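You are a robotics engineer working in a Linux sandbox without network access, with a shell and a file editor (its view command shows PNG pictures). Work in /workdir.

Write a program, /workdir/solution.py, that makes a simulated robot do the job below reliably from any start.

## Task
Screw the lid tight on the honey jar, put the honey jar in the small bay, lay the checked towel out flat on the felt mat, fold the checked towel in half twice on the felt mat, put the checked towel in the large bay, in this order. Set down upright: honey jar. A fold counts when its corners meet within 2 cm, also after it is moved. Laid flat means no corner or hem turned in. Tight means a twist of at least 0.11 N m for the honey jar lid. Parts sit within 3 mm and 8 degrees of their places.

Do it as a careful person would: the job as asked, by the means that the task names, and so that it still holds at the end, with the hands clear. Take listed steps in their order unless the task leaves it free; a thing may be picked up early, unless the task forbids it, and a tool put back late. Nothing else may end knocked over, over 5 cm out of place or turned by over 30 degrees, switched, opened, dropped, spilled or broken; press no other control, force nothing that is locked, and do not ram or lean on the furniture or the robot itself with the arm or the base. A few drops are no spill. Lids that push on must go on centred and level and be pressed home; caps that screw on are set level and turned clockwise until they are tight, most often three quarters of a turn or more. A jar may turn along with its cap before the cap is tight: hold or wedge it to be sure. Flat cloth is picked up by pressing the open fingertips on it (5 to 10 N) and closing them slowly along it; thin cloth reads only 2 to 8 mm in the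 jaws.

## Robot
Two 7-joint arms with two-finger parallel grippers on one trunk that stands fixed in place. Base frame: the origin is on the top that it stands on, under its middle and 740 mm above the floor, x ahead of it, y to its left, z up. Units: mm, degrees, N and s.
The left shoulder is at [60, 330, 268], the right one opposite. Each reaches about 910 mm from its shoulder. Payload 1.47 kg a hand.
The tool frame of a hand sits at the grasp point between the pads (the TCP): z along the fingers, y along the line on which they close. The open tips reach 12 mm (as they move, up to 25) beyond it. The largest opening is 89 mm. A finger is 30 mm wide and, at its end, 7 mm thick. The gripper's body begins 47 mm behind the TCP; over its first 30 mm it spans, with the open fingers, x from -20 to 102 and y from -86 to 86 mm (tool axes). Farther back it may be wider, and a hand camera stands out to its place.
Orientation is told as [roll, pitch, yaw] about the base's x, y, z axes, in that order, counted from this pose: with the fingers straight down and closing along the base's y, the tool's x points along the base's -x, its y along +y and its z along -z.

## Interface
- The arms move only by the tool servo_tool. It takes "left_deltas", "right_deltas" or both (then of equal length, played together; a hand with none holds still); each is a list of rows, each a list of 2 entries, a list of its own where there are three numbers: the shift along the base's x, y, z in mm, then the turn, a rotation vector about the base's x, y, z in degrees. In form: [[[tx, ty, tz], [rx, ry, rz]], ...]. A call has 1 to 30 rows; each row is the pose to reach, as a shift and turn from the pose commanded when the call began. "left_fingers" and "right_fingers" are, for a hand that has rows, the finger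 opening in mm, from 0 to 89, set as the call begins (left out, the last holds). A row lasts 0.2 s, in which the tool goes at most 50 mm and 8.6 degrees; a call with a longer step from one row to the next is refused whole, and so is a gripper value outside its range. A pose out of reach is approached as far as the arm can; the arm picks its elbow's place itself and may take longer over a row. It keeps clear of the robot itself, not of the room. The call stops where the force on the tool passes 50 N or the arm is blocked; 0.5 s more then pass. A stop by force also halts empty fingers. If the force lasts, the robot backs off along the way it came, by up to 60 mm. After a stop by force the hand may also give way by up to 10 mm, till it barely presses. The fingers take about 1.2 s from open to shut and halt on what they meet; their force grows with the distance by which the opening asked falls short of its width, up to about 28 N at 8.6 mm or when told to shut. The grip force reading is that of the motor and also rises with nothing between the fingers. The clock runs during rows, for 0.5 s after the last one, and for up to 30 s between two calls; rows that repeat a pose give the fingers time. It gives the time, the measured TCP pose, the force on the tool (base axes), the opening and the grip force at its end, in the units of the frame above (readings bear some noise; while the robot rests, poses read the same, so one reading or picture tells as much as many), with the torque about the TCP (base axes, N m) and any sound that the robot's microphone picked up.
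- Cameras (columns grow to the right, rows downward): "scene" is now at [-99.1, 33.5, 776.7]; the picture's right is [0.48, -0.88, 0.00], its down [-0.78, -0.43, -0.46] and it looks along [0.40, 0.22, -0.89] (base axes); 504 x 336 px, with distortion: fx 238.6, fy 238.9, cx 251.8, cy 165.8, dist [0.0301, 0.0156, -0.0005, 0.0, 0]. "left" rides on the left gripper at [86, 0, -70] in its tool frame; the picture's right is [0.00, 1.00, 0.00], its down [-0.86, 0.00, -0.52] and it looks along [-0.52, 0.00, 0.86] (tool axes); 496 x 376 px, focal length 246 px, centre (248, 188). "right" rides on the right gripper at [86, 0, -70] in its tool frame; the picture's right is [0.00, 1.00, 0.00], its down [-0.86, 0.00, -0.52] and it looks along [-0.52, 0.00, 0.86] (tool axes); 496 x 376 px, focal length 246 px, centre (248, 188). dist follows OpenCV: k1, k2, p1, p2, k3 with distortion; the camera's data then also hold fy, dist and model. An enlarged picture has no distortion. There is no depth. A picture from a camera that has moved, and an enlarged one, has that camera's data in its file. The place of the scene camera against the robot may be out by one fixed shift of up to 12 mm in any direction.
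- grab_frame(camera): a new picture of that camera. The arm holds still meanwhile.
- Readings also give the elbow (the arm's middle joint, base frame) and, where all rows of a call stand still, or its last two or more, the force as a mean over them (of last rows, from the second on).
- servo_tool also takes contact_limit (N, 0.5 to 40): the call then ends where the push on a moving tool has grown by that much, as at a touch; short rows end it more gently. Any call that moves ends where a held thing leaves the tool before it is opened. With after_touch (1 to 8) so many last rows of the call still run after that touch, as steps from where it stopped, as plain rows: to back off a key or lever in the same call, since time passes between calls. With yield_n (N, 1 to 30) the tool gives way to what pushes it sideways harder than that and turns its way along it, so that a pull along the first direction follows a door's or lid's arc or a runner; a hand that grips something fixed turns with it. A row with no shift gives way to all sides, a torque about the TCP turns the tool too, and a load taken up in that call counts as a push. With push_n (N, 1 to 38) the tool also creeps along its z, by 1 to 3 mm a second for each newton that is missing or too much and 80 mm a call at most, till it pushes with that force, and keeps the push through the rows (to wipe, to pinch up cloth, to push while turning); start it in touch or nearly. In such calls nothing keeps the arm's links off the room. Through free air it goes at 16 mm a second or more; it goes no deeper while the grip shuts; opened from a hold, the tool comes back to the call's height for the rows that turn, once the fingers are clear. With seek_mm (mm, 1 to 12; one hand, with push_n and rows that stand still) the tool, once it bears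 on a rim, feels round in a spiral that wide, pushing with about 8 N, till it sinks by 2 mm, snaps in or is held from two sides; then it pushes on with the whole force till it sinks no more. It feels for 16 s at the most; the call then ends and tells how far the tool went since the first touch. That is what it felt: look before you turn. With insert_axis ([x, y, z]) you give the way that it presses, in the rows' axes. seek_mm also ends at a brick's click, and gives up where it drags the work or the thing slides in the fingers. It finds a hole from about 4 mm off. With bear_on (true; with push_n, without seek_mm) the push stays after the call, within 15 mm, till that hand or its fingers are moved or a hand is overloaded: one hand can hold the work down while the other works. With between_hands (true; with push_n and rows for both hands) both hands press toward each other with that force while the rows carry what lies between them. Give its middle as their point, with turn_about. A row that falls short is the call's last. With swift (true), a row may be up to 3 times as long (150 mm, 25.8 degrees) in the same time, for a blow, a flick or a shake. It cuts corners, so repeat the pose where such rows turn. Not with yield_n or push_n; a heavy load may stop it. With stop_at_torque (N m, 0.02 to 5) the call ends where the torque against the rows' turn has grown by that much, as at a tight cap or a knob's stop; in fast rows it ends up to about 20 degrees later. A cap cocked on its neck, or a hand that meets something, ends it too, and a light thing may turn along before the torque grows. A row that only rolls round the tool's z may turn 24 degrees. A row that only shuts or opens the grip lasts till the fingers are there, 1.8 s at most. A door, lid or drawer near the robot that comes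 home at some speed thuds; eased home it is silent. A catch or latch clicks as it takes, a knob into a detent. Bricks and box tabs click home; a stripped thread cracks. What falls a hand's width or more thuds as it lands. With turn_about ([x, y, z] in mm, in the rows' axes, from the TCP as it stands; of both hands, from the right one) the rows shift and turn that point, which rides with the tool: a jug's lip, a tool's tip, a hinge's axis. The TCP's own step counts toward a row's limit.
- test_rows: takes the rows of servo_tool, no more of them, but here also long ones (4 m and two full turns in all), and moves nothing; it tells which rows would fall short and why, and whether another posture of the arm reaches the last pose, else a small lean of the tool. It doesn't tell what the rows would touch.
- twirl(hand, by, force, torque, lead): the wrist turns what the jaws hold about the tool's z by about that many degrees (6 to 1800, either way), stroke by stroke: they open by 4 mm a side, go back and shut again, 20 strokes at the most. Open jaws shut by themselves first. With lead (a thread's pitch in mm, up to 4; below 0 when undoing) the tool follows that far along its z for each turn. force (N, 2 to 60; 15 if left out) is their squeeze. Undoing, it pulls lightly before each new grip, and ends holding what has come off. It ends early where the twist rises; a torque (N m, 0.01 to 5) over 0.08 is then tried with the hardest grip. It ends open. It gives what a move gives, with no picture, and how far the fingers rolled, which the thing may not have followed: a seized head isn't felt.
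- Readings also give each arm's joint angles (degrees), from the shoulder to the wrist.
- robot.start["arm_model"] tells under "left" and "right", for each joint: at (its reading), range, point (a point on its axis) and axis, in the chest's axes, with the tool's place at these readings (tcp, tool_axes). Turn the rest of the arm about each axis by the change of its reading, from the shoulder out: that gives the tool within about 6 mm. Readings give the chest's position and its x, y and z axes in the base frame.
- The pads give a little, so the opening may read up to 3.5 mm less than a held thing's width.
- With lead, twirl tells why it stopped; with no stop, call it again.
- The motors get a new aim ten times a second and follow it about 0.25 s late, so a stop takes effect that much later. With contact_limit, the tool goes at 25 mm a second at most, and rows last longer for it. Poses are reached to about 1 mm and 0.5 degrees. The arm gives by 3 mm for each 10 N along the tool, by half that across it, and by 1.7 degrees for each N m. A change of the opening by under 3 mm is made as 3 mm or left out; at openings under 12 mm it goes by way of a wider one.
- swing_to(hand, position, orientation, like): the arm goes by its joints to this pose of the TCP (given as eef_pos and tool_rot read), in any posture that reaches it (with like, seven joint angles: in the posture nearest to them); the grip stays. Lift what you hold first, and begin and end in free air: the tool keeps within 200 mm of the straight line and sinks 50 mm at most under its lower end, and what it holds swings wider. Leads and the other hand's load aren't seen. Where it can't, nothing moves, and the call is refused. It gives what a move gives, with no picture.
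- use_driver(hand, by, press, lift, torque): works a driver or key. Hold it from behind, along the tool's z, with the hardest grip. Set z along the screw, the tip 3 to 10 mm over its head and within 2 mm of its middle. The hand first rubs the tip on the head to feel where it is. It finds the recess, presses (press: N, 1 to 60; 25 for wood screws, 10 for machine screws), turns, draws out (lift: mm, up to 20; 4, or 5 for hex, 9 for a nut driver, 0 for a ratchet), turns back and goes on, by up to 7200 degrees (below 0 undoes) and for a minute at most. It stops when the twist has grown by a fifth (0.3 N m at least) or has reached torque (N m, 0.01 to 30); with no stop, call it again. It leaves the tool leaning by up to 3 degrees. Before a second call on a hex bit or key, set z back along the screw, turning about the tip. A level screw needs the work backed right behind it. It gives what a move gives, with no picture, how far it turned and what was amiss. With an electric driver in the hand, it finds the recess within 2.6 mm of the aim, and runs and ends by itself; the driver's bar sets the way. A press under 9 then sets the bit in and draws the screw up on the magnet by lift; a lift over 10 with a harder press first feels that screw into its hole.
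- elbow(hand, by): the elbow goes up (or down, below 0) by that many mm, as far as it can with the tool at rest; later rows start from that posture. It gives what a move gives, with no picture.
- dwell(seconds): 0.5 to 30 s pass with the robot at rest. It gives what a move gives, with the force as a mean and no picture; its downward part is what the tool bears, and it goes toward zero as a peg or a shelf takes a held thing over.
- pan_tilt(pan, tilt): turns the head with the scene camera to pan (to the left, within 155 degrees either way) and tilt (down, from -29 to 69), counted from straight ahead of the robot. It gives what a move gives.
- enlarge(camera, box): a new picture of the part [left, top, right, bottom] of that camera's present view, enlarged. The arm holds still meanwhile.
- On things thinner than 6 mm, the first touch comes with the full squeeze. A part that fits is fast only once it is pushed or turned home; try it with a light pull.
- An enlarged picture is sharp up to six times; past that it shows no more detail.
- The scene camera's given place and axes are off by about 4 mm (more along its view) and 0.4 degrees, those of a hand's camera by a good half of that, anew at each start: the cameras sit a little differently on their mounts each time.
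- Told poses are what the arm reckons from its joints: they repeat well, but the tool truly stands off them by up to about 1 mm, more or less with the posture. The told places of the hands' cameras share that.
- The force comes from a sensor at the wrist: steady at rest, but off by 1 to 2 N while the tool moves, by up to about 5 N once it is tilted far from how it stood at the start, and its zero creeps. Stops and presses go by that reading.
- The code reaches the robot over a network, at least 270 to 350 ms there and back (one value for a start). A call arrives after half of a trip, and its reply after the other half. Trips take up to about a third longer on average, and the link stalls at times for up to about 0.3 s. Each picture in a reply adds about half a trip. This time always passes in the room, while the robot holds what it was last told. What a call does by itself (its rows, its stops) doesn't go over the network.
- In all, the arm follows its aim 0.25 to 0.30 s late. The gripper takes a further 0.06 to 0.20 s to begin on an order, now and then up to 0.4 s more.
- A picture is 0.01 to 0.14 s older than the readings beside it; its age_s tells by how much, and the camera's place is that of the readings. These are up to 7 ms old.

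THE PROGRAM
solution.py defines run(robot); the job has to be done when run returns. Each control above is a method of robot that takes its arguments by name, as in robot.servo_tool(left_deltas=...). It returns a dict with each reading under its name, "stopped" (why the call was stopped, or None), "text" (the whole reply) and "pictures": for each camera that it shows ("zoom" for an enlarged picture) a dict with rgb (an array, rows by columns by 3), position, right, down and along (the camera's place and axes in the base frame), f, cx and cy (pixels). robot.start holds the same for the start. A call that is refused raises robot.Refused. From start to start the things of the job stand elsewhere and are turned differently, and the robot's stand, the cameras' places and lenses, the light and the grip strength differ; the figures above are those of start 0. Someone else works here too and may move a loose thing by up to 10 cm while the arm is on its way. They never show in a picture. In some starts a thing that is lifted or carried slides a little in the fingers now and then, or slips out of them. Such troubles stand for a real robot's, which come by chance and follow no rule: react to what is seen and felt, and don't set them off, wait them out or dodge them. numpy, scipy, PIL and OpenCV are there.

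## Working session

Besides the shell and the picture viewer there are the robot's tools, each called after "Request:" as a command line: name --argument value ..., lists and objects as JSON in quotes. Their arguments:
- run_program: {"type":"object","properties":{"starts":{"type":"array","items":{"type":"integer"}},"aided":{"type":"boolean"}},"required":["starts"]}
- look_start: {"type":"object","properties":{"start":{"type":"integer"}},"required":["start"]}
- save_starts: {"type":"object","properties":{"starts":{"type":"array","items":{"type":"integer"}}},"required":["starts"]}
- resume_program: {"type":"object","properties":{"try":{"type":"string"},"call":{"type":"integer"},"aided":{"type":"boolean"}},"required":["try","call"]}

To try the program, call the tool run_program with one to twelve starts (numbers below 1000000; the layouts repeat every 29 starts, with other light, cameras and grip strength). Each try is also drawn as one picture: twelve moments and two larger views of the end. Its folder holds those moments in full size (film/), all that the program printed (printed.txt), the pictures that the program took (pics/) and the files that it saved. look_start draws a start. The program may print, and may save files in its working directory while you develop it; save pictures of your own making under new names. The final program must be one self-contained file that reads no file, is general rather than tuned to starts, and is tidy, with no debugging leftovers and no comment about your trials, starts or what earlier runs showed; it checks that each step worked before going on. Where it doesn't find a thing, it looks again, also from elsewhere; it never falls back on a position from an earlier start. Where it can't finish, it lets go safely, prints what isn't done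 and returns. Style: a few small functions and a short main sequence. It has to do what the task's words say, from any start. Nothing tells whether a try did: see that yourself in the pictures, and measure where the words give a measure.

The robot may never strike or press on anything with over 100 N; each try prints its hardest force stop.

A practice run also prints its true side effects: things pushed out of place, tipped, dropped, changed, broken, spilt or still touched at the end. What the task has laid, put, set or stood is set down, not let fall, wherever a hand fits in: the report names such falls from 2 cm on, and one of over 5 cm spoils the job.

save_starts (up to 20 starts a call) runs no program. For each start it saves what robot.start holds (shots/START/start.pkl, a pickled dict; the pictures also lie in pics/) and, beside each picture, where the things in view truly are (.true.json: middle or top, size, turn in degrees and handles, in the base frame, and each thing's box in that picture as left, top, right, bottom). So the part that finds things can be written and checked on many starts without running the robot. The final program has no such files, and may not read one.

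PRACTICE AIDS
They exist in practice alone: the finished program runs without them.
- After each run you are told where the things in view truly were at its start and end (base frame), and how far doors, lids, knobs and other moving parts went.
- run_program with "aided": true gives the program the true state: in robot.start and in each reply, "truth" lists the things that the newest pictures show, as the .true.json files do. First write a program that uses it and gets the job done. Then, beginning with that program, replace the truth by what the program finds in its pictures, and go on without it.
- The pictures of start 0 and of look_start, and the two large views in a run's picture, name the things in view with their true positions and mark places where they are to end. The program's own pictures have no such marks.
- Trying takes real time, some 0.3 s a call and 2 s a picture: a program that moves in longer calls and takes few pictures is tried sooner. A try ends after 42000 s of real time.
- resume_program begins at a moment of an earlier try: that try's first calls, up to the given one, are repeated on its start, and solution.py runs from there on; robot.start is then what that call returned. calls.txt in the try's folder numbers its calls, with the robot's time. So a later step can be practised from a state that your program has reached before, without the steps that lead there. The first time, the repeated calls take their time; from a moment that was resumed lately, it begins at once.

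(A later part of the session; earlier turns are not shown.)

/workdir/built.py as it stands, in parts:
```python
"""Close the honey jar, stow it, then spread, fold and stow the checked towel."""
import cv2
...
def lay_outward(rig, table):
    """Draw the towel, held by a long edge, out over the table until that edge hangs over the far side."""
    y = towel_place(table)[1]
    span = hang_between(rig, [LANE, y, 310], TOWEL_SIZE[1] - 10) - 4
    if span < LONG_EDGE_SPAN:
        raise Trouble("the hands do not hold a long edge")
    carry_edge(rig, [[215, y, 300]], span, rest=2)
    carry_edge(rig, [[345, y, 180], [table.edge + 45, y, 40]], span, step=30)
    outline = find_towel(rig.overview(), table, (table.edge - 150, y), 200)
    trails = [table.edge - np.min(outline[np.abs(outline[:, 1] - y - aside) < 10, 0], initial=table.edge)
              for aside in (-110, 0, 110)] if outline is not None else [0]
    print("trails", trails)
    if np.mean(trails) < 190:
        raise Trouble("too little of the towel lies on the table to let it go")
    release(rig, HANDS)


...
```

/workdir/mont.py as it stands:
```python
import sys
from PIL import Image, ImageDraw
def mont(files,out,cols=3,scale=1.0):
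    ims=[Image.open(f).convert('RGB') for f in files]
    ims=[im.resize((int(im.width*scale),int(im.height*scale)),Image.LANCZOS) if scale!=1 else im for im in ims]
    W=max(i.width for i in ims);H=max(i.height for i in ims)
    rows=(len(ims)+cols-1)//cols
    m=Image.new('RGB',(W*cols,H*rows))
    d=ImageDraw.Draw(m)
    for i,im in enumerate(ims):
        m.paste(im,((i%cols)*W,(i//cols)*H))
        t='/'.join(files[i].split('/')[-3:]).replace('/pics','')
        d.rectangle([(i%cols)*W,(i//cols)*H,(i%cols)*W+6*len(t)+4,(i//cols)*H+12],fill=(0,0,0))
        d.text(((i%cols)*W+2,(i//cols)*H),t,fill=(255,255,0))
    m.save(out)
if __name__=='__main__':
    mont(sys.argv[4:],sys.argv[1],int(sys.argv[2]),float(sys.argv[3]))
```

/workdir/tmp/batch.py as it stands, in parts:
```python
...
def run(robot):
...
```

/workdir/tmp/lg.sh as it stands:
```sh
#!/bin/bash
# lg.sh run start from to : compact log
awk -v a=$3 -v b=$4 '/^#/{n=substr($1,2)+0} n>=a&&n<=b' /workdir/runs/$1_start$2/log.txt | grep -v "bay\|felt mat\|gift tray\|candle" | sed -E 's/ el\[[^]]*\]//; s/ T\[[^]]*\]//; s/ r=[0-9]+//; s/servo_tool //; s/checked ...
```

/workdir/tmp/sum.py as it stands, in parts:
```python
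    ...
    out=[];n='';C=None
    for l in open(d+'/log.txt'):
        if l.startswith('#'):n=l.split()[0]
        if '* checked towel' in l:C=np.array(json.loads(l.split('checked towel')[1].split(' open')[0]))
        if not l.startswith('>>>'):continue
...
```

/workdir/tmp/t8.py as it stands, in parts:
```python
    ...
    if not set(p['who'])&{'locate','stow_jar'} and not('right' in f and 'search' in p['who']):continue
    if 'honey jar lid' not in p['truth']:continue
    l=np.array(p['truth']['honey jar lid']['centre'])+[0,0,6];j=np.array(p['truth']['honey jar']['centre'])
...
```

View /workdir/tmp/m.png

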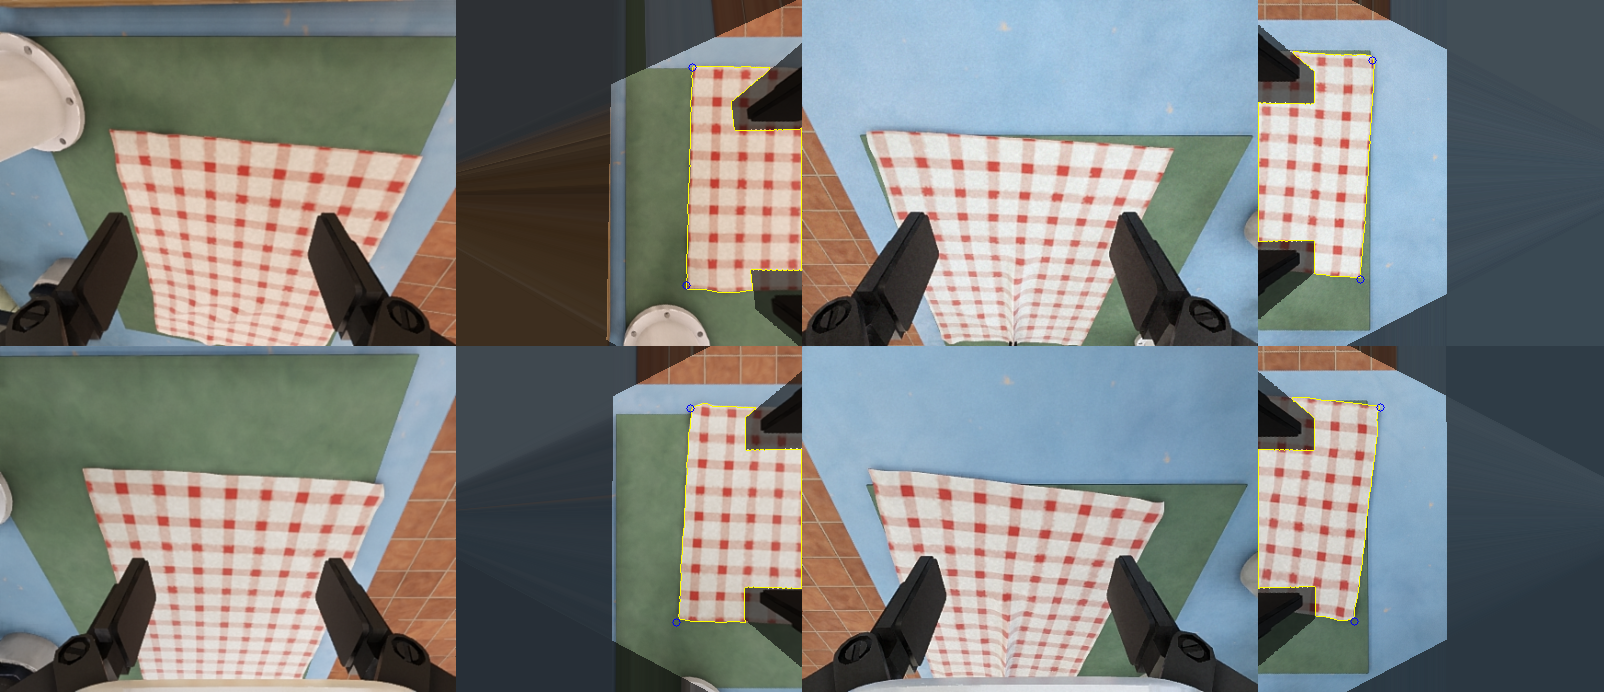

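```bash
cd /workdir; f(){ tmp/lg.sh $4 $1 $2 $3 | sed -E 's/t=[0-9.]+ //; s/j7=[-0-9]+//g; s/open=[0-9.]+ //; s/array//g' | grep -v "travel\|withdraw" | cut -c1-230; echo; }; f 4 194 206 058; f 11 186 199 058;  f 14 198 233 058; F=$(for s in 4 9 11 19 20 14; do grep -l '"pinch_hems"' runs/058_start$s/my/*.json | head -2; done | sed 's/json$/png/'); python3 mont.py tmp/m.png 4 0.8 $F
```

```text
#195 grab_frame look<see_side camera=left >>> side [([499.7,338.6]),([ 496.4,-127.3])] 
#196 press<pinch_hems left=44  l [502.4 105. 107.2] [ 0 7 180] F[0.2 0. 0.4] w=43.5/0.0  
#197 press<pinch_hems   l [502. 106. 31.9] [ 0 7 180] F[ 0.2 -0.3 0.4] w=43.5/0.0  
#198 press<pinch_hems push_n=4 left=44  l [502.5 105.7 30.6] [ 0 7 180] F[-1.1 0.4 4.6] w=43.5/0.7  
#199 pinch_hems<hold_middle push_n=4  l [485.3 105.2 30.4] [ 0 7 180] F[ 2.6 -0.9 4.3] w=43.5/0.2   * [[497,-121,6],[499,329,8],[497,331,4],[495,-122,4]] top=18 
#200 pinch_hems<hold_middle push_n=7  l [492.4 105.9 30.2] [ 0 -18 180] F[-2.1 0.1 10.1] w=43.5/1.4   * [[498,-121,6],[499,329,8],[497,331,4],[495,-122,4]] top=21 
#201 grab_frame pinch_hems<hold_middle camera=left 
#202 nip<pinch_hems push_n=7 left=0  l [492.8 106.1 30.7] [ 0 -18 180] F[-0.5 -1.3 1.1] w=0.0/23.0   ! stopped in row 1 (left hand): the held thing left the tool  * [[513,-103,4],[499,329,8],[497,331,4],[495,-122,4]] top=23 
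#203 rise<nip   l [493.1 106.6 45. ] [ 0 -18 180] F[-0.6 -0.9 0.2] w=0.0/22.1   * [[513,-103,4],[499,329,8],[497,331,4],[495,-122,4]] top=21 
#204 release<nip left=44  l [493.3 106.6 44.8] [ 0 -18 180] F[-0.7 -0.9 0.1] w=44.0/0.0  
#205 rise<release   l [492.9 106. 90.2] [ 0 -18 180] F[-0.7 -0.8 0.2] w=44.0/0.1  


#187 grab_frame look<see_side camera=left >>> side [([506.8,350. ]),([ 502.6,-105.5])] 
#188 press<pinch_hems left=44  l [507.7 121.7 107.4] [ 0 7 179] F[ 0.2 0. -0.2] w=43.7/0.0  
#189 press<pinch_hems   l [508.2 122.7 32.1] [ 0 7 180] F[-0.1 0.3 0.3] w=43.7/0.1  
#190 press<pinch_hems push_n=4 left=44  l [508.2 122.3 31.1] [ 0 7 180] F[-1.7 1.2 5.4] w=44.1/0.6   * [[501,349,7],[500,-107,6],[500,-103,7],[503,349,9]] top=13 
#191 pinch_hems<hold_middle push_n=4  l [491. 122.1 30.3] [ 0 8 180] F[2. 0.4 4.9] w=44.1/0.5   * [[501,348,6],[500,-106,6],[501,-101,7],[503,347,9]] top=16 
#192 pinch_hems<hold_middle push_n=7  l [498.4 122.3 30.4] [ 0 -18 179] F[-0.7 -0.1 8.9] w=44.1/1.2   * [[501,348,7],[500,-106,6],[501,-101,7],[503,347,9]] top=20 
#193 grab_frame pinch_hems<hold_middle camera=left 
#194 nip<pinch_hems push_n=7 left=0  l [498.6 122.7 30.9] [ 0 -18 179] F[-0.1 0.9 7.9] w=0.0/20.4   * [[501,348,7],[500,-106,6],[501,-101,7],[503,347,9]] top=17 
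#195 rise<nip   l [496.8 122.9 41.8] [ 0 -18 179] F[0.1 0.1 0.1] w=0.0/20.4   ! stopped in row 1 (left hand): the held thing left the tool  * [[501,348,7],[500,-106,6],[501,-101,7],[503,347,9]] top=10 
#196 rise<nip   l [499. 123.2 45. ] [ 0 -18 179] F[ 0.2 -0.1 0. ] w=0.0/20.5  
#197 release<nip left=44  l [499. 123.2 44.9] [ 0 -18 179] F[ 0.3 -0.3 0.1] w=43.7/0.0  
#198 rise<release   l [498.4 122.8 90.3] [ 0 -18 179] F[ 0.2 0. -0.1] w=43.7/0.0  


#199 grab_frame look<see_side camera=left >>> side [([491.3,347.1]),([ 492.8,-119.1])] 
#200 press<pinch_hems left=44  l [496.3 113.2 107. ] [ 0 7 -180] F[-0.1 0.2 0.4] w=44.1/0.1  
#201 press<pinch_hems   l [497.5 114.8 32.3] [ 0 7 -180] F[-0.3 0.1 0.9] w=44.1/0.0  
#202 press<pinch_hems push_n=4 left=44  l [497.7 114.8 31.5] [ 0 7 -180] F[-1.2 0.4 4.5] w=44.1/0.6   * [[494,-111,9],[486,335,20],[494,349,4],[492,-107,4]] top=20 
#203 pinch_hems<hold_middle push_n=4  l [479.5 113.8 31.3] [ 0 7 -180] F[2.6 0. 4.6] w=44.1/0.2   * [[495,-109,9],[487,333,19],[495,346,4],[492,-107,4]] top=19 
#204 pinch_hems<hold_middle push_n=7  l [488.8 113.8 32.1] [ 0 -18 -180] F[ 2.2 -0.6 6.8] w=44.3/0.6  
#205 grab_frame pinch_hems<hold_middle camera=left 
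#206 nip<pinch_hems push_n=7 left=0  l [488.7 112.8 33.2] [ 0 -18 180] F[-0.8 -1.2 7.9] w=1.7/2.9   * [[508,-88,8],[488,330,21],[497,342,4],[505,-84,4]] top=25 
#207 rise<nip   l [486.9 114.8 43.3] [ 0 -18 -180] F[-0.1 0. 0.3] w=0.8/0.1   ! stopped in row 1 (left hand): the held thing left the tool  * [[508,-88,8],[488,330,21],[497,342,4],[505,-85,4]] top=22 
#208 rise<nip   l [488.9 112.5 47.5] [ 0 -18 -180] F[0.4 0.1 0. ] w=0.8/0.1  
#209 release<nip left=44  l [488.4 113.2 46.9] [ 0 -18 -180] F[0.1 0. 0.2] w=43.7/0.1  
#210 rise<release   l [488. 113. 92.2] [ 0 -18 -180] F[ 0.1 0. -0.2] w=43.7/0.1  
#213 grab_frame look<see_side camera=left >>> side [([491.6,342.6]),([504.4,-95.8])] 
#214 press<pinch_hems left=44  l [495.2 122.7 108.5] [ 0 7 -179] F[ 0.3 -0.1 0.4] w=44.3/0.1  
#215 press<pinch_hems   l [494.8 123.3 31.7] [ 0 7 -178] F[-0.2 0.2 2.4] w=44.3/0.1  
#216 press<pinch_hems push_n=4 left=44  l [494.4 123.3 31.4] [ 0 7 -178] F[0.1 0.3 4.5] w=44.3/0.6  
#217 pinch_hems<hold_middle push_n=4  l [475.6 123. 31.1] [ 0 7 -178] F[ 1.7 -0.3 4.1] w=44.3/0.3   * [[508,-88,8],[489,330,20],[497,342,4],[505,-85,4]] top=23 
#218 pinch_hems<hold_middle push_n=7  l [485.8 121.8 31.5] [ 0 -18 -178] F[-0.3 -0.9 7.2] w=44.3/1.9   * [[508,-88,8],[489,330,20],[497,342,4],[505,-85,4]] top=25 
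#219 grab_frame pinch_hems<hold_middle camera=left 
#220 nip<pinch_hems push_n=7 left=0  l [486.4 119.7 34.8] [ 0 -18 -179] F[ 0.1 -4. 8. ] w=3.1/27.6   * [[515,-76,8],[494,321,20],[501,338,4],[511,-72,4]] top=36 
#221 rise<nip   l [485.1 123.9 44.2] [ 0 -18 -179] F[-0.2 0. -0.4] w=3.1/27.3   * [[517,-68,8],[494,321,20],[501,338,4],[514,-65,4]] top=45 
#222 rise<pinch_hems   l [484.9 123.5 80.9] [ 0 -18 -179] F[ 0. 0. -0.3] w=3.1/27.6   * [[520,-59,8],[496,310,18],[501,338,4],[517,-55,4]] top=80 
#223 grab_frame pinch_hems<hold_middle camera=left 
#224 rise<pinch_hems   l [485.3 123.5 45.1] [ 0 -18 -179] F[0.2 0. 0.2] w=3.1/28.2   * [[520,-59,8],[496,310,19],[501,338,4],[517,-55,4]] top=48 >>> beneath 0.21541969764960203 3.1 
#226 hold_middle<fold_across right=44  r [326.4 119.4 107.1] [ 0 -17 2] F[ 0. -0.1 -0.2] w=44.1/0.1   * [[520,-59,8],[496,310,19],[501,338,4],[517,-55,4]] top=48 
#227 press<pinch right=44  r [349.8 118.8 107.1] [ 0 -17 2] F[ 0.1 -0.3 -0.2] w=44.1/0.1   * [[520,-59,8],[496,310,19],[501,338,4],[517,-55,4]] top=47 
#228 press<pinch   r [351.6 118.3 32.2] [ 0 -17 2] F[ 0.1 -0.4 -0.1] w=44.1/0.0  
#229 press<pinch push_n=7 right=44  r [352.4 120. 29.8] [ 0 -17 2] F[-3. -2.2 7.6] w=44.3/1.8  
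#230 nip<pinch push_n=7 right=0  r [353.8 123. 31.2] [ 1 -18 2] F[-0.5 3.3 7.2] w=0.8/1.5   * [[520,-59,8],[491,311,19],[496,338,4],[517,-55,4]] top=48 
#231 rise<nip   r [352.8 118.1 38.6] [ 0 -17 2] F[ 0.2 -0.4 -0.3] w=0.4/0.0   * [[520,-59,8],[491,310,19],[496,338,4],[517,-55,4]] top=48 
#232 release<nip right=44  r [353.1 118.4 38.9] [ 0 -17 2] F[ 0.2 -0.3 0.1] w=44.1/0.1   * [[520,-59,7],[491,310,19],[496,338,4],[517,-55,4]] top=48 
#233 rise<release   r [353.6 118.2 84.3] [ 0 -17 2] F[-0.1 -0.2 -0.6] w=44.1/0.0   * [[520,-59,8],[491,310,19],[496,338,4],[517,-55,4]] top=48 >>> fold_and_stow: the strip's crease could not be pinched 
```

View /workdir/tmp/m.png

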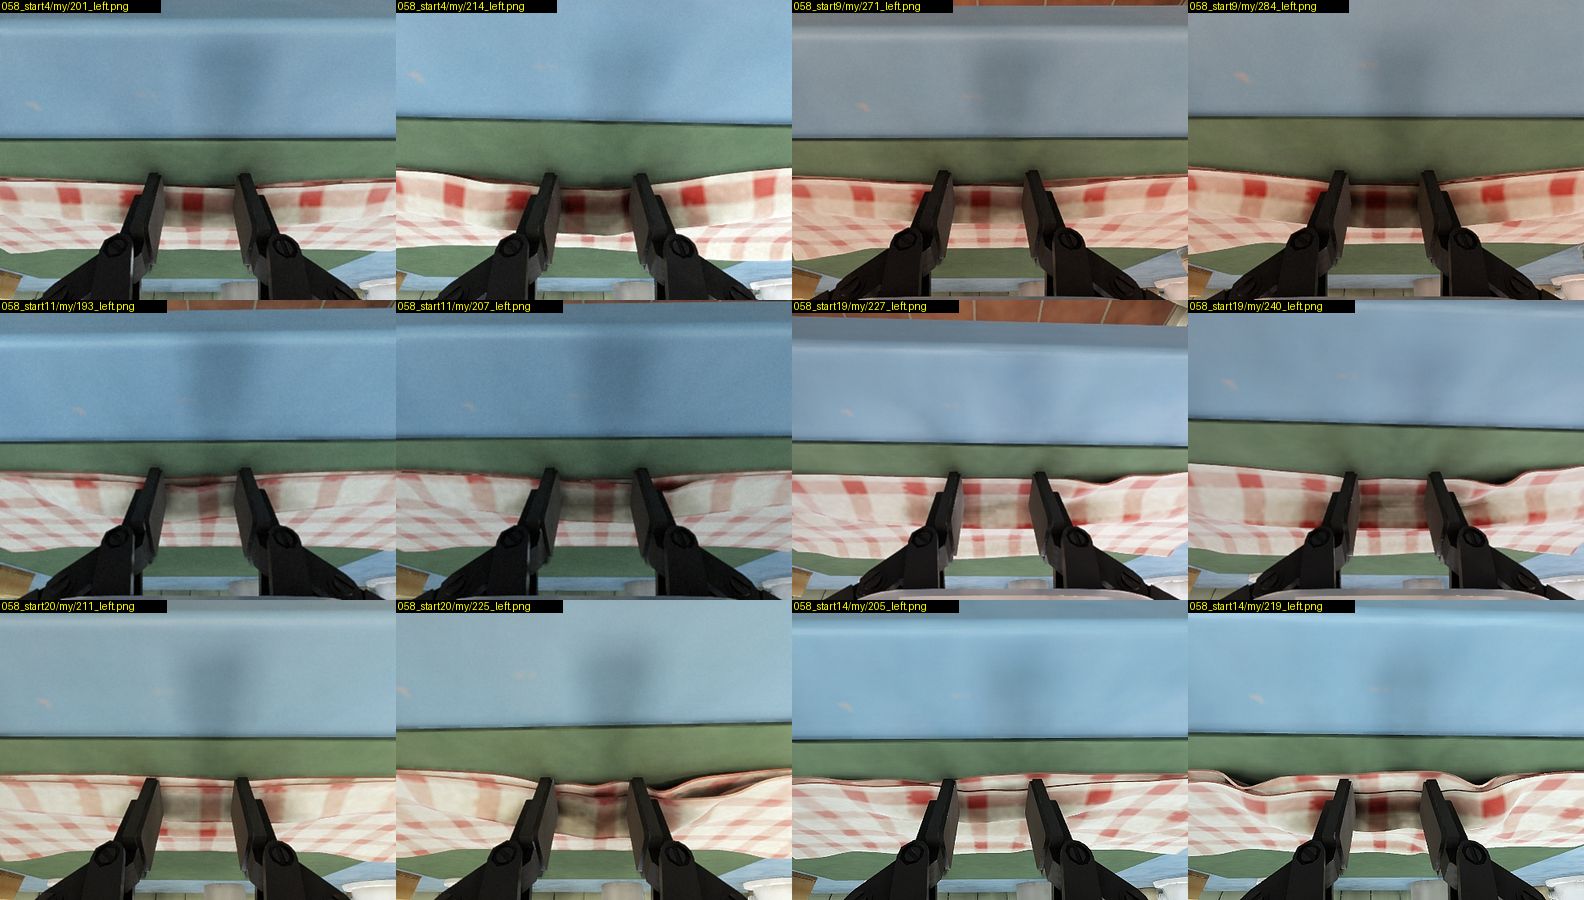

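```bash
cd /workdir; python3 - <<'EOF'
import glob,re,subprocess,json,numpy as np
F=[]
for d in sorted(glob.glob('runs/058_start*'),key=lambda d:int(d.split('start')[-1])):
    last=None;lo=None;C=None
    for l in open(d+'/log.txt'):
        if l.startswith('#'):n=int(l.split()[0][1:])
        if '* checked towel' in l:C=l.split('checked towel')[1].split(' open')[0].replace(' ','')
        if 'enlarge overview<hold_long_edge' in l:last=n
        if l.startswith('>>> flaps'):fl=re.sub(r'np.float64|\s+',' ',l[9:])
        if 'enlarge overview<lay_outward' in l:lo=n
        if l.startswith('>>>') and ('too little' in l and 'TROUBLE' not in l) and last and n-last<25:
            F+=[f'{d}/my/{last:03d}_zoom.png',f'{d}/my/{lo:03d}_zoom.png'];print(d[5:],last,fl,C)
subprocess.run(['python3','mont.py','tmp/m.png','4','0.8',*F])
EOF
```

```text
058_start1 96  [475.8 148. ] [ 377.8 -106. ] [ (3.7),  (3.9)]  [[396,83,4],[440,-134,4],[242,18,4],[541,255,36]]
058_start4 263  [384. 163.] [480. -99.] [ (0.0),  (0.0)]  [[479,338,4],[375,0,14],[608,-113,49],[541,328,23]]
058_start11 256  [410.2 172. ] [508.2 -92. ] [ (0.0),  (0.0)]  [[587,-83,28],[600,344,21],[412,317,30],[438,111,4]]
058_start15 118  [453.2 125. ] [ 361.2 -180. ] [ (0.0),  (0.0)]  [[580,-137,29],[440,232,14],[550,383,1],[539,130,6]]
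058_start15 281  [539.2 148. ] [ 454.2 -179. ] [ (2.1),  (1.6)]  [[330,268,4],[512,-141,1],[467,-64,4],[604,356,29]]
058_start17 178  [348.4 179. ] [380.4 -55. ] [ (0.0),  (0.0)]  [[401,-183,5],[344,85,6],[562,239,49],[550,-113,24]]
058_start21 284  [414.2 144. ] [ 331.2 -173. ] [ (1.7),  (1.5)]  [[251,-122,4],[317,190,5],[539,272,25],[511,-148,10]]
```

View /workdir/tmp/m.png

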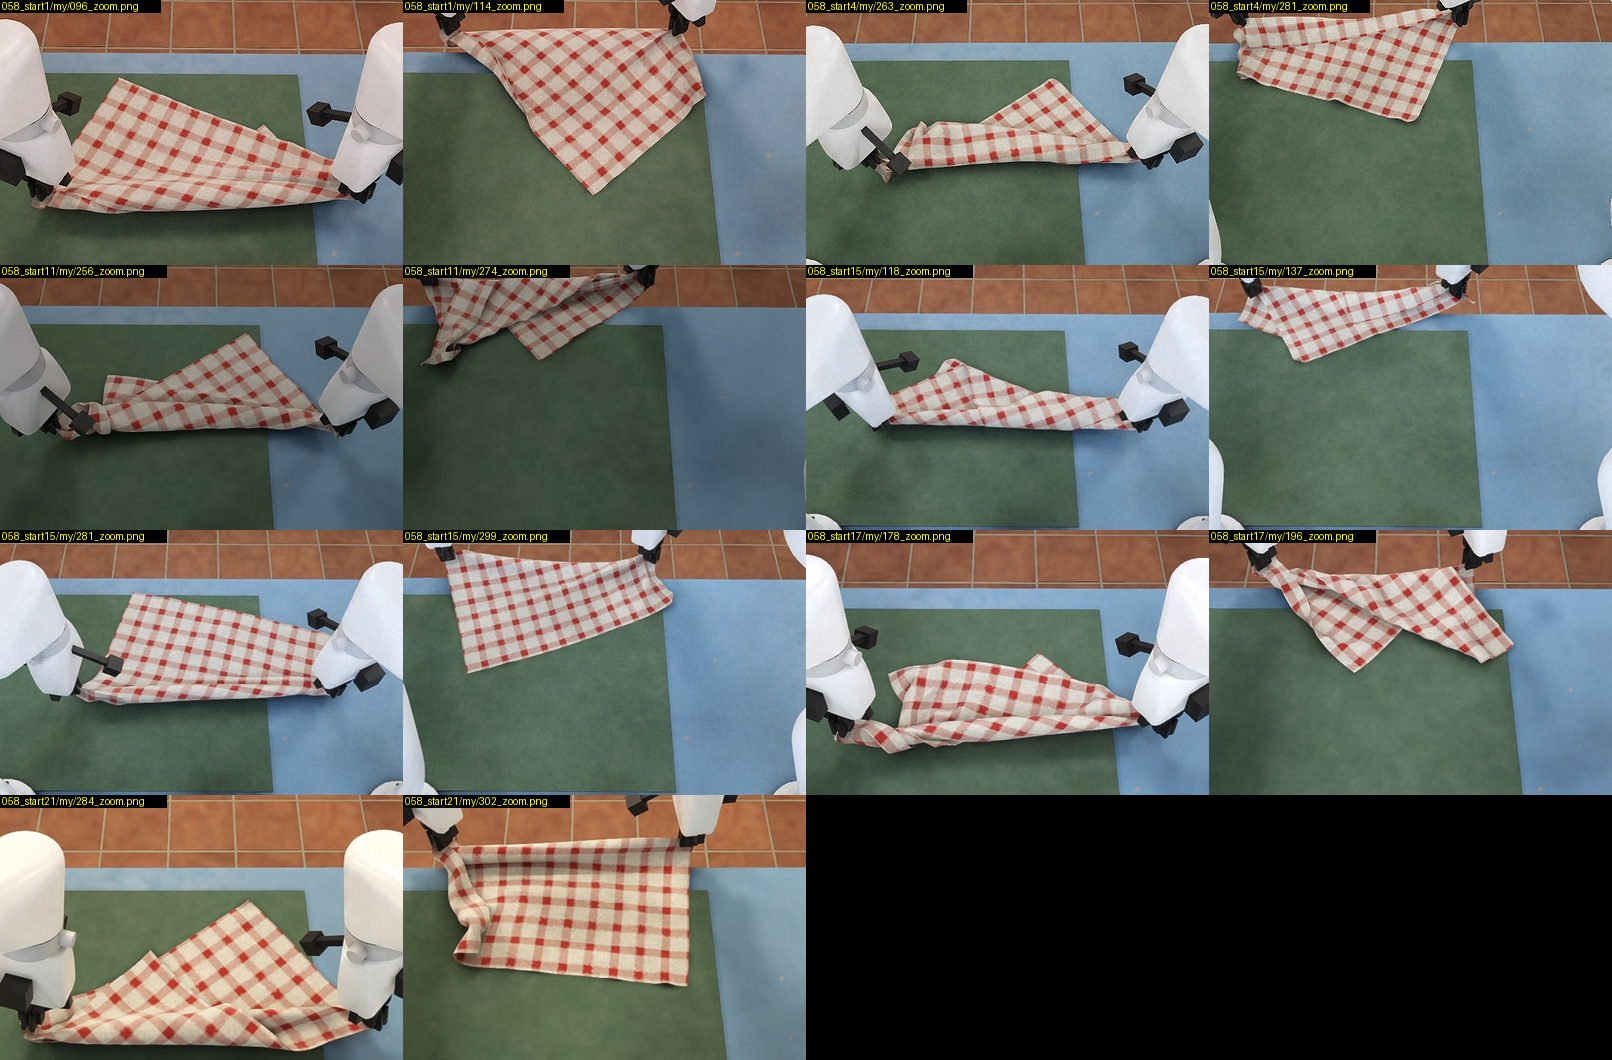

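```bash
cd /workdir; f(){ tmp/lg.sh 058 $1 $2 $3 | sed -E 's/t=[0-9.]+ //; s/j7=[-0-9]+//g; s/open=[0-9.]+ //; s/array//g; s/honey jar lid/LID/g; s/honey jar/JAR/g; s/ yaw=[-0-9]+//g; s/ tilt=0//g' | grep -v "travel<\|withdraw<" | cut -c1-${4:-210}; echo; }; f 14 245 264 | grep -v "press<\|rise<"; f 9 1 61
```

```text
#246 grab_frame look<see_tip camera=left 
#250 nip<pinch push_n=7 left=0  l [244.3 -14.8 34.5] [ 0 0 -162] F[-2.7 0.9 8.1] w=8.4/28.1   * [[342,3,4],[322,110,12],[359,60,4],[340,15,14]] top=59 
#252 carry<take_tail   l [ 315.3 -139.9 587.2] [ 20 19 167] F[ 0. 0. -0.7] w=6.3/22.8   * [[389,-206,444],[403,-126,376],[381,-136,345],[384,-189,469]] top=612 
#253 carry<take_tail   l [320.4 490. 175.3] [ 0 0 164] F[-0.1 -0.2 -0.4] w=6.3/22.0   * [[353,405,19],[439,434,4],[363,367,4],[363,418,54]] top=193 
#256 grab_frame look<see_tip camera=right 
#258 grab_frame look<see_tip camera=right 
#260 grab_frame look<see_tip camera=right 
#262 grab_frame look<see_tip camera=right 
#264 grab_frame look<see_tip camera=right >>> fold_and_stow: no corner of the towel was found 


#3 grab_frame look<search camera=left 
#5 grab_frame look<search camera=left 
#8 grab_frame look<search camera=right 
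#10 grab_frame look<locate camera=right 
#12 grab_frame look<search camera=right 
#14 grab_frame look<locate camera=right 
#15 grasp<make_room right=72  r [ 185.4 -224.2 102.4] [ 0 -17 -140] F[ 0.2 0. -0.2] w=72.0/0.0  
#16 lower<grasp contact_limit=6  r [ 185.4 -224.1 49.1] [ 0 -17 -140] F[ 0.2 0.1 -0.3] w=72.0/0.1  
#17 grasp<make_room right=0  r [ 185.4 -224. 49.3] [ 0 -17 -140] F[ 0.1 -0.2 1.1] w=51.5/27.8  
#18 make_room<put_lid_on   r [ 185.8 -224.2 74.4] [ 0 -17 -140] F[ 0.2 0.1 -2.6] w=51.5/27.2   * JAR [185,-224,56] 
#19 make_room<put_lid_on   r [ 314. -298.3 74.2] [ 0 -17 -140] F[-0.2 0. -2.7] w=51.5/27.2   * JAR [314,-298,56] 
#20 set_down<make_room   r [ 313.3 -297.7 67.5] [ 0 -16 -140] F[ 0. -0.3 -2.3] w=51.5/27.2   * JAR [313,-298,49] 
#21 lower<set_down contact_limit=2.5  r [ 313.9 -297.6 49.4] [ 0 -17 -140] F[ 0.2 -0.2 -2.4] w=51.5/27.4   * JAR [314,-298,31] 
#22 open_up<set_down right=70  r [ 314.4 -297.5 49.4] [ 0 -17 -140] F[ 0.2 0. -0.3] w=69.9/0.0  
#25 grab_frame look<locate camera=right 
#26 grasp<put_lid_on right=72  r [ 427.7 -226.7 47.8] [ 0 0 -164] F[-0.2 -0.1 0. ] w=72.0/0.1  
#27 lower<grasp contact_limit=6  r [ 429.4 -225.7 26.4] [ 0 0 -165] F[ 0.1 0.1 -0.2] w=72.0/0.1  
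#28 grasp<put_lid_on right=0  r [ 429.9 -226. 27.1] [ 0 0 -165] F[-0.4 -0.3 2.7] w=48.1/26.7  
#29 put_lid_on<close_jar   r [ 458.5 -217.9 126.1] [ 0 0 -165] F[ 0.3 0. -0.3] w=48.1/26.6   * LID [458,-218,105] 
#30 aim_lid<put_lid_on   r [ 291. -303.3 156.7] [ 0 0 -165] F[ 0.1 -0.2 0.1] w=48.1/26.8   * LID [291,-303,136] 
#31 grab_frame aim_lid<put_lid_on camera=right 
#32 seat_lid<put_lid_on   r [ 318.9 -296.4 100.5] [ 0 0 -164] F[ 0. -0.2 -0.1] w=48.1/26.8   * LID [319,-296,79] 
#33 lower<seat_lid contact_limit=2.5  r [ 318.9 -296.1 89. ] [ 0 0 -165] F[-0.1 -0.3 -0.3] w=48.1/26.6   * LID [318,-296,68] tilt=9 
#34 seat_lid<put_lid_on push_n=6 seek_mm=7 insert_axis=[0,0,-1] right=0  r [ 324.2 -298.7 79.9] [ 0 0 -164] F[0.3 2. 5. ] w=48.1/26.1   ! the right tool went since the first touch: [4.9,-2.7,-4.9]  * JAR [311,-
#35 open_up<put_lid_on right=70  r [ 324. -298.8 79.9] [ 0 0 -165] F[ 0. -0.3 -0.2] w=69.7/0.1   * LID [389,-275,6] tilt=180 
#39 grab_frame look<locate camera=right 
#41 grab_frame look<search camera=right 
#43 grab_frame look<locate camera=right 
#45 grab_frame look<search camera=right 
#47 grab_frame look<locate camera=right 
#49 grab_frame look<search camera=right 
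#51 grab_frame look<locate camera=right 
#53 grab_frame look<search camera=right 
#55 grab_frame look<search camera=right 
#57 grab_frame look<locate camera=right 
#59 grab_frame look<search camera=right 
#61 grab_frame look<locate camera=right >>> close_jar: the lid on the jar was not found from close by 
```

```bash
cd /workdir && ls && wc -l src/*.py && cat src/a_motion.py
```

```text
__pycache__
built.py
dev.py
kin.py
lib.py
mont.py
pics
runs
shots
solution.py
src
start0
tmp
vis.py
  227 src/a_motion.py
  231 src/b_vision.py
   62 src/c_moves.py
  203 src/d_jar.py
  167 src/e_cloth.py
  131 src/f_towel.py
  162 src/g_fold.py
   41 src/h_main.py
 1224 total
"""Close the honey jar, stow it, then spread, fold and stow the checked towel."""
import cv2
import numpy as np
from scipy.spatial.transform import Rotation

HANDS = ("left", "right")
OTHER = {"left": "right", "right": "left"}
SIDE = {"left": 1, "right": -1}
SHOULDER = {hand: np.array([60.0, 330.0 * SIDE[hand], 268.0]) for hand in HANDS}
UPPER_ARM, FOREARM, WRIST_OFFSET, HAND_LENGTH = 297.6, 351.0, 76.0, 247.0
FINGER_REACH, FINGER_HALF_WIDTH = 24.5, 15.0
FINGERS_DOWN = np.diag([-1.0, 1.0, -1.0])
AHEAD, LEFTWARD = np.eye(2)
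OPEN = 89
PEDESTALS = [(SHOULDER[hand][:2], 67, 0, 340) for hand in HANDS] + [(np.array([15.0, 0.0]), 85, 0, 340)]
FINGER_IN_VIEW = np.array([[0, 376], [0, 325], [55, 305], [118, 216], [158, 216], [170, 275], [145, 376]])

LID_WIDTH, LID_HEIGHT, LID_ON_JAR, JAR_HEIGHT, HONEY_LEVEL = 49.0, 12.0, 65.5, 62.0, 56.0
TOWEL_SIZE = (325.0, 452.0)
LAYER = 1.5
MAT_SIZE, MAT_TOP = (410.0, 550.0), 3.0
TRAY_SIZE, TRAY_HEIGHT, TRAY_FLOOR = (400.0, 244.0), 40.0, 6.0
TRAY_DIVIDER, SMALL_BAY, LARGE_BAY = 107.0, 152.0, -45.0


class Trouble(Exception):
    """A step did not work."""


# ---------------------------------------------------------------- poses
# A pose is [x, y, z, tilt about x, tilt about y, yaw]: the hand points down,
# turns by the yaw, and is then tilted by that rotation vector.

def unit(v):
    return np.asarray(v, float) / max(np.linalg.norm(v), 1e-9)


def heading(v):
    return np.degrees(np.arctan2(v[1], v[0]))


def direction(angle):
    return np.array([np.cos(np.radians(angle)), np.sin(np.radians(angle))])


def bearing(hand, point):
    return heading(np.asarray(point[:2]) - SHOULDER[hand][:2])


def radius(hand, point):
    return np.linalg.norm(np.asarray(point[:2]) - SHOULDER[hand][:2])


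def rotation(pose):
    tilt = Rotation.from_rotvec([pose[3], pose[4], 0], degrees=True)
    return tilt * Rotation.from_euler("z", pose[5], degrees=True)


def tool_axes(pose):
    return rotation(pose).as_matrix() @ FINGERS_DOWN


def as_pose(point, turn, about):
    """The pose for this rotation, with the yaw counted nearest to `about`."""
    up = turn.apply([0, 0, 1])
    tilt = Rotation.from_rotvec(unit(np.cross([0, 0, 1], up)) * np.arccos(np.clip(up[2], -1, 1)))
    yaw = heading((tilt.inv() * turn).apply([1, 0, 0]))
    return np.array([*point, *tilt.as_rotvec(degrees=True)[:2], about + (yaw - about + 180) % 360 - 180])


def swivel(pose, pivot, target, turn=(0, 0, 0)):
    """The pose turned about the pivot by a rotation vector, and shifted so that the pivot comes to the target."""
    spin = Rotation.from_rotvec(turn, degrees=True)
    return as_pose(target + spin.apply(pose[:3] - pivot), spin * rotation(pose), pose[5] + turn[2])


def placed(pose, xy=None, z=None):
    """The pose moved to another place or height, turned as before."""
    pose = np.array(pose, float)
    if xy is not None:
        pose[:2] = xy[:2]
    if z is not None:
        pose[2] = z
    return pose


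def across(v):
    return np.array([-v[1], v[0]])


def yaw_along(line, about):
    """The yaw nearest to `about` at which the fingers close across the line."""
    return about + (heading(line) - about + 90) % 180 - 90


def reach(hand, point, yaw, axis=None, lean=0):
    """A pose at the point, tilted about the axis no further from `lean` than the arm needs.

    The wrist must be neither too near the shoulder nor too far from it, and the
    elbow must stay ahead of the wall behind the robot.
    """
    out = np.append(direction(bearing(hand, point)), 0)
    axis = np.array([out[1], -out[0], 0]) if axis is None else np.append(axis[:2], 0)
    angles = np.arange(-60.0, 61.0)
    along = Rotation.from_rotvec(np.outer(angles, axis), degrees=True).apply([0, 0, -1])
    offset = out - (along @ out)[:, None] * along
    offset /= np.linalg.norm(offset, axis=1, keepdims=True)
    wrist = np.asarray(point) - HAND_LENGTH * along - WRIST_OFFSET * offset - SHOULDER[hand]
    span, level = np.linalg.norm(wrist, axis=1), np.hypot(wrist[:, 0], wrist[:, 1])
    bend = np.arccos(np.clip((UPPER_ARM**2 + span**2 - FOREARM**2) / (2 * UPPER_ARM * span), -1, 1))
    rise = np.arctan2(wrist[:, 2], level) + bend
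    elbow_x = SHOULDER[hand][0] + UPPER_ARM * np.cos(rise) * wrist[:, 0] / np.maximum(level, 1)
    strain = np.maximum(0, 165 - span) + np.maximum(0, span - 620) + np.maximum(0, -55 - elbow_x)
    strain += np.maximum(0, 100 - wrist @ out)
    angle = angles[np.argmin(strain + 0.05 * np.abs(angles - lean))]
    return np.array([*point, *(angle * axis[:2]), yaw], float)


def touching_point(pose):
    """Where on the finger ends, in the tool's axes, a hand in this pose bears on the table."""
    slant = np.clip(tool_axes(pose)[2, 0] / 0.3, -1, 1)
    return np.array([-0.6 * FINGER_HALF_WIDTH * slant, 0, FINGER_REACH])


def tip_offset(pose, point=None):
    """From the TCP to that point of the finger ends, taken at their lowest height."""
    axes = tool_axes(pose)
    offset = axes @ (touching_point(pose) if point is None else point)
    offset[2] = FINGER_REACH * axes[2, 2] - FINGER_HALF_WIDTH * abs(axes[2, 0])
    return offset


def tips_at(pose, xy, z, point=None):
    """The pose shifted so that the finger ends come to this place and height."""
    return np.append(np.append(xy, z) - tip_offset(pose, point), pose[3:])


def leaning(xy, toward, lean, yaw, z=MAT_TOP + LAYER):
    """The pose with the wrist leaning that way, in which the lower corners of the finger ends come to this place."""
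    pose = np.array([0, 0, 0, *(lean * across(toward)), yaw], float)
    return tips_at(pose, xy, z, [-FINGER_HALF_WIDTH * np.sign(tool_axes(pose)[2, 0]), 0, FINGER_REACH])


# ---------------------------------------------------------------- the robot

class Rig:
    """The robot with its latest readings, moved by absolute poses."""

    def __init__(self, robot):
        self.robot = robot
        self.state = dict(robot.start)
        self.taken = {}  # hand: the pose in which it took the jar or the lid
        self.pinched = {}  # hand: the point of its finger ends that holds the towel

    def call(self, name, **args):
        try:
            reply = getattr(self.robot, name)(**args)
        except self.robot.Refused as refusal:
            raise Trouble(f"{name} was refused: {refusal}")
        self.state.update(reply)
        return reply

    def read(self, hand, name):
        return np.array(self.state[f"{hand}_{name}"], float)

    def width(self, hand):
        return self.state[f"{hand}_gripper_width"]

    def pose(self, hand):
        point = self.read(hand, "eef_pos")
        wound = bearing(hand, point) + 180 + SIDE[hand] * self.read(hand, "joint angles")[6]
        return as_pose(point, Rotation.from_euler("xyz", self.read(hand, "tool_rot"), degrees=True), wound)

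    def move(self, ways, fingers=None, step=45, turn=8, rest=0, may_stop=False, **options):
        """Take each hand through its list of poses, in step with the other."""
        rows = {hand: [self.pose(hand)] for hand in ways}
        for goals in zip(*ways.values()):
            gaps = [goal - rows[hand][-1] for hand, goal in zip(ways, goals)]
            count = max(max(np.linalg.norm(g[:3]) / step, np.linalg.norm(g[3:]) / turn) for g in gaps)
            for hand, goal in zip(ways, goals):
                rows[hand] += list(np.linspace(rows[hand][-1], goal, int(count) + 2)[1:])
        for hand in ways:
            rows[hand] += rows[hand][-1:] * rest
        for first in range(0, len(next(iter(rows.values()))) - 1, 30):
            args = {f"{hand}_fingers": width for hand, width in (fingers or {}).items()}
            for hand in ways:
                base, *poses = rows[hand][first:first + 31]
                args[f"{hand}_deltas"] = [self.row(base, pose) for pose in poses]
            stopped = self.call("servo_tool", **args, **options)["stopped"]
            if stopped and not may_stop:
                raise Trouble(stopped)
            if stopped:
                return stopped
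        return None

    @staticmethod
    def row(base, pose):
        turn = (rotation(pose) * rotation(base).inv()).as_rotvec(degrees=True)
        return [(pose[:3] - base[:3]).tolist(), turn.tolist()]

    def go(self, hand, *poses, fingers=None, **options):
        return self.move({hand: poses}, None if fingers is None else {hand: fingers}, **options)

    def grip(self, hands, width, rows=1, **options):
        """Set the opening with the hands at rest."""
        for hand in hands:
            options[f"{hand}_deltas"] = [[[0, 0, 0], [0, 0, 0]]] * rows
            options[f"{hand}_fingers"] = width
        self.call("servo_tool", **options)

    def swing(self, hand, pose, like=None):
        """Go to the pose by the joints, ending with the elbow up unless told otherwise."""
        angle = bearing(hand, pose)
        like = like or [-SIDE[hand] * angle, 0, 0, 130, 0, 60, SIDE[hand] * (pose[5] - angle - 180)]
        reply = self.call("swing_to", hand=hand, position=pose[:3].tolist(), like=[float(a) for a in like],
                          orientation=rotation(pose).as_euler("xyz", degrees=True).tolist())
        if reply["stopped"]:
            raise Trouble(reply["stopped"])

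    def picture(self, hand):
        picture = self.call("grab_frame", camera=hand)["pictures"][hand]
        return dict(picture, fingers=[FINGER_IN_VIEW, FINGER_IN_VIEW * [-1, 1] + [picture["rgb"].shape[1], 0]])

    def overview(self):
        """The table between the arms, as the head sees it."""
        self.call("pan_tilt", pan=0, tilt=60)
        return dict(self.call("enlarge", camera="scene", box=[156, 102, 348, 230])["pictures"]["zoom"], fingers=[])
```

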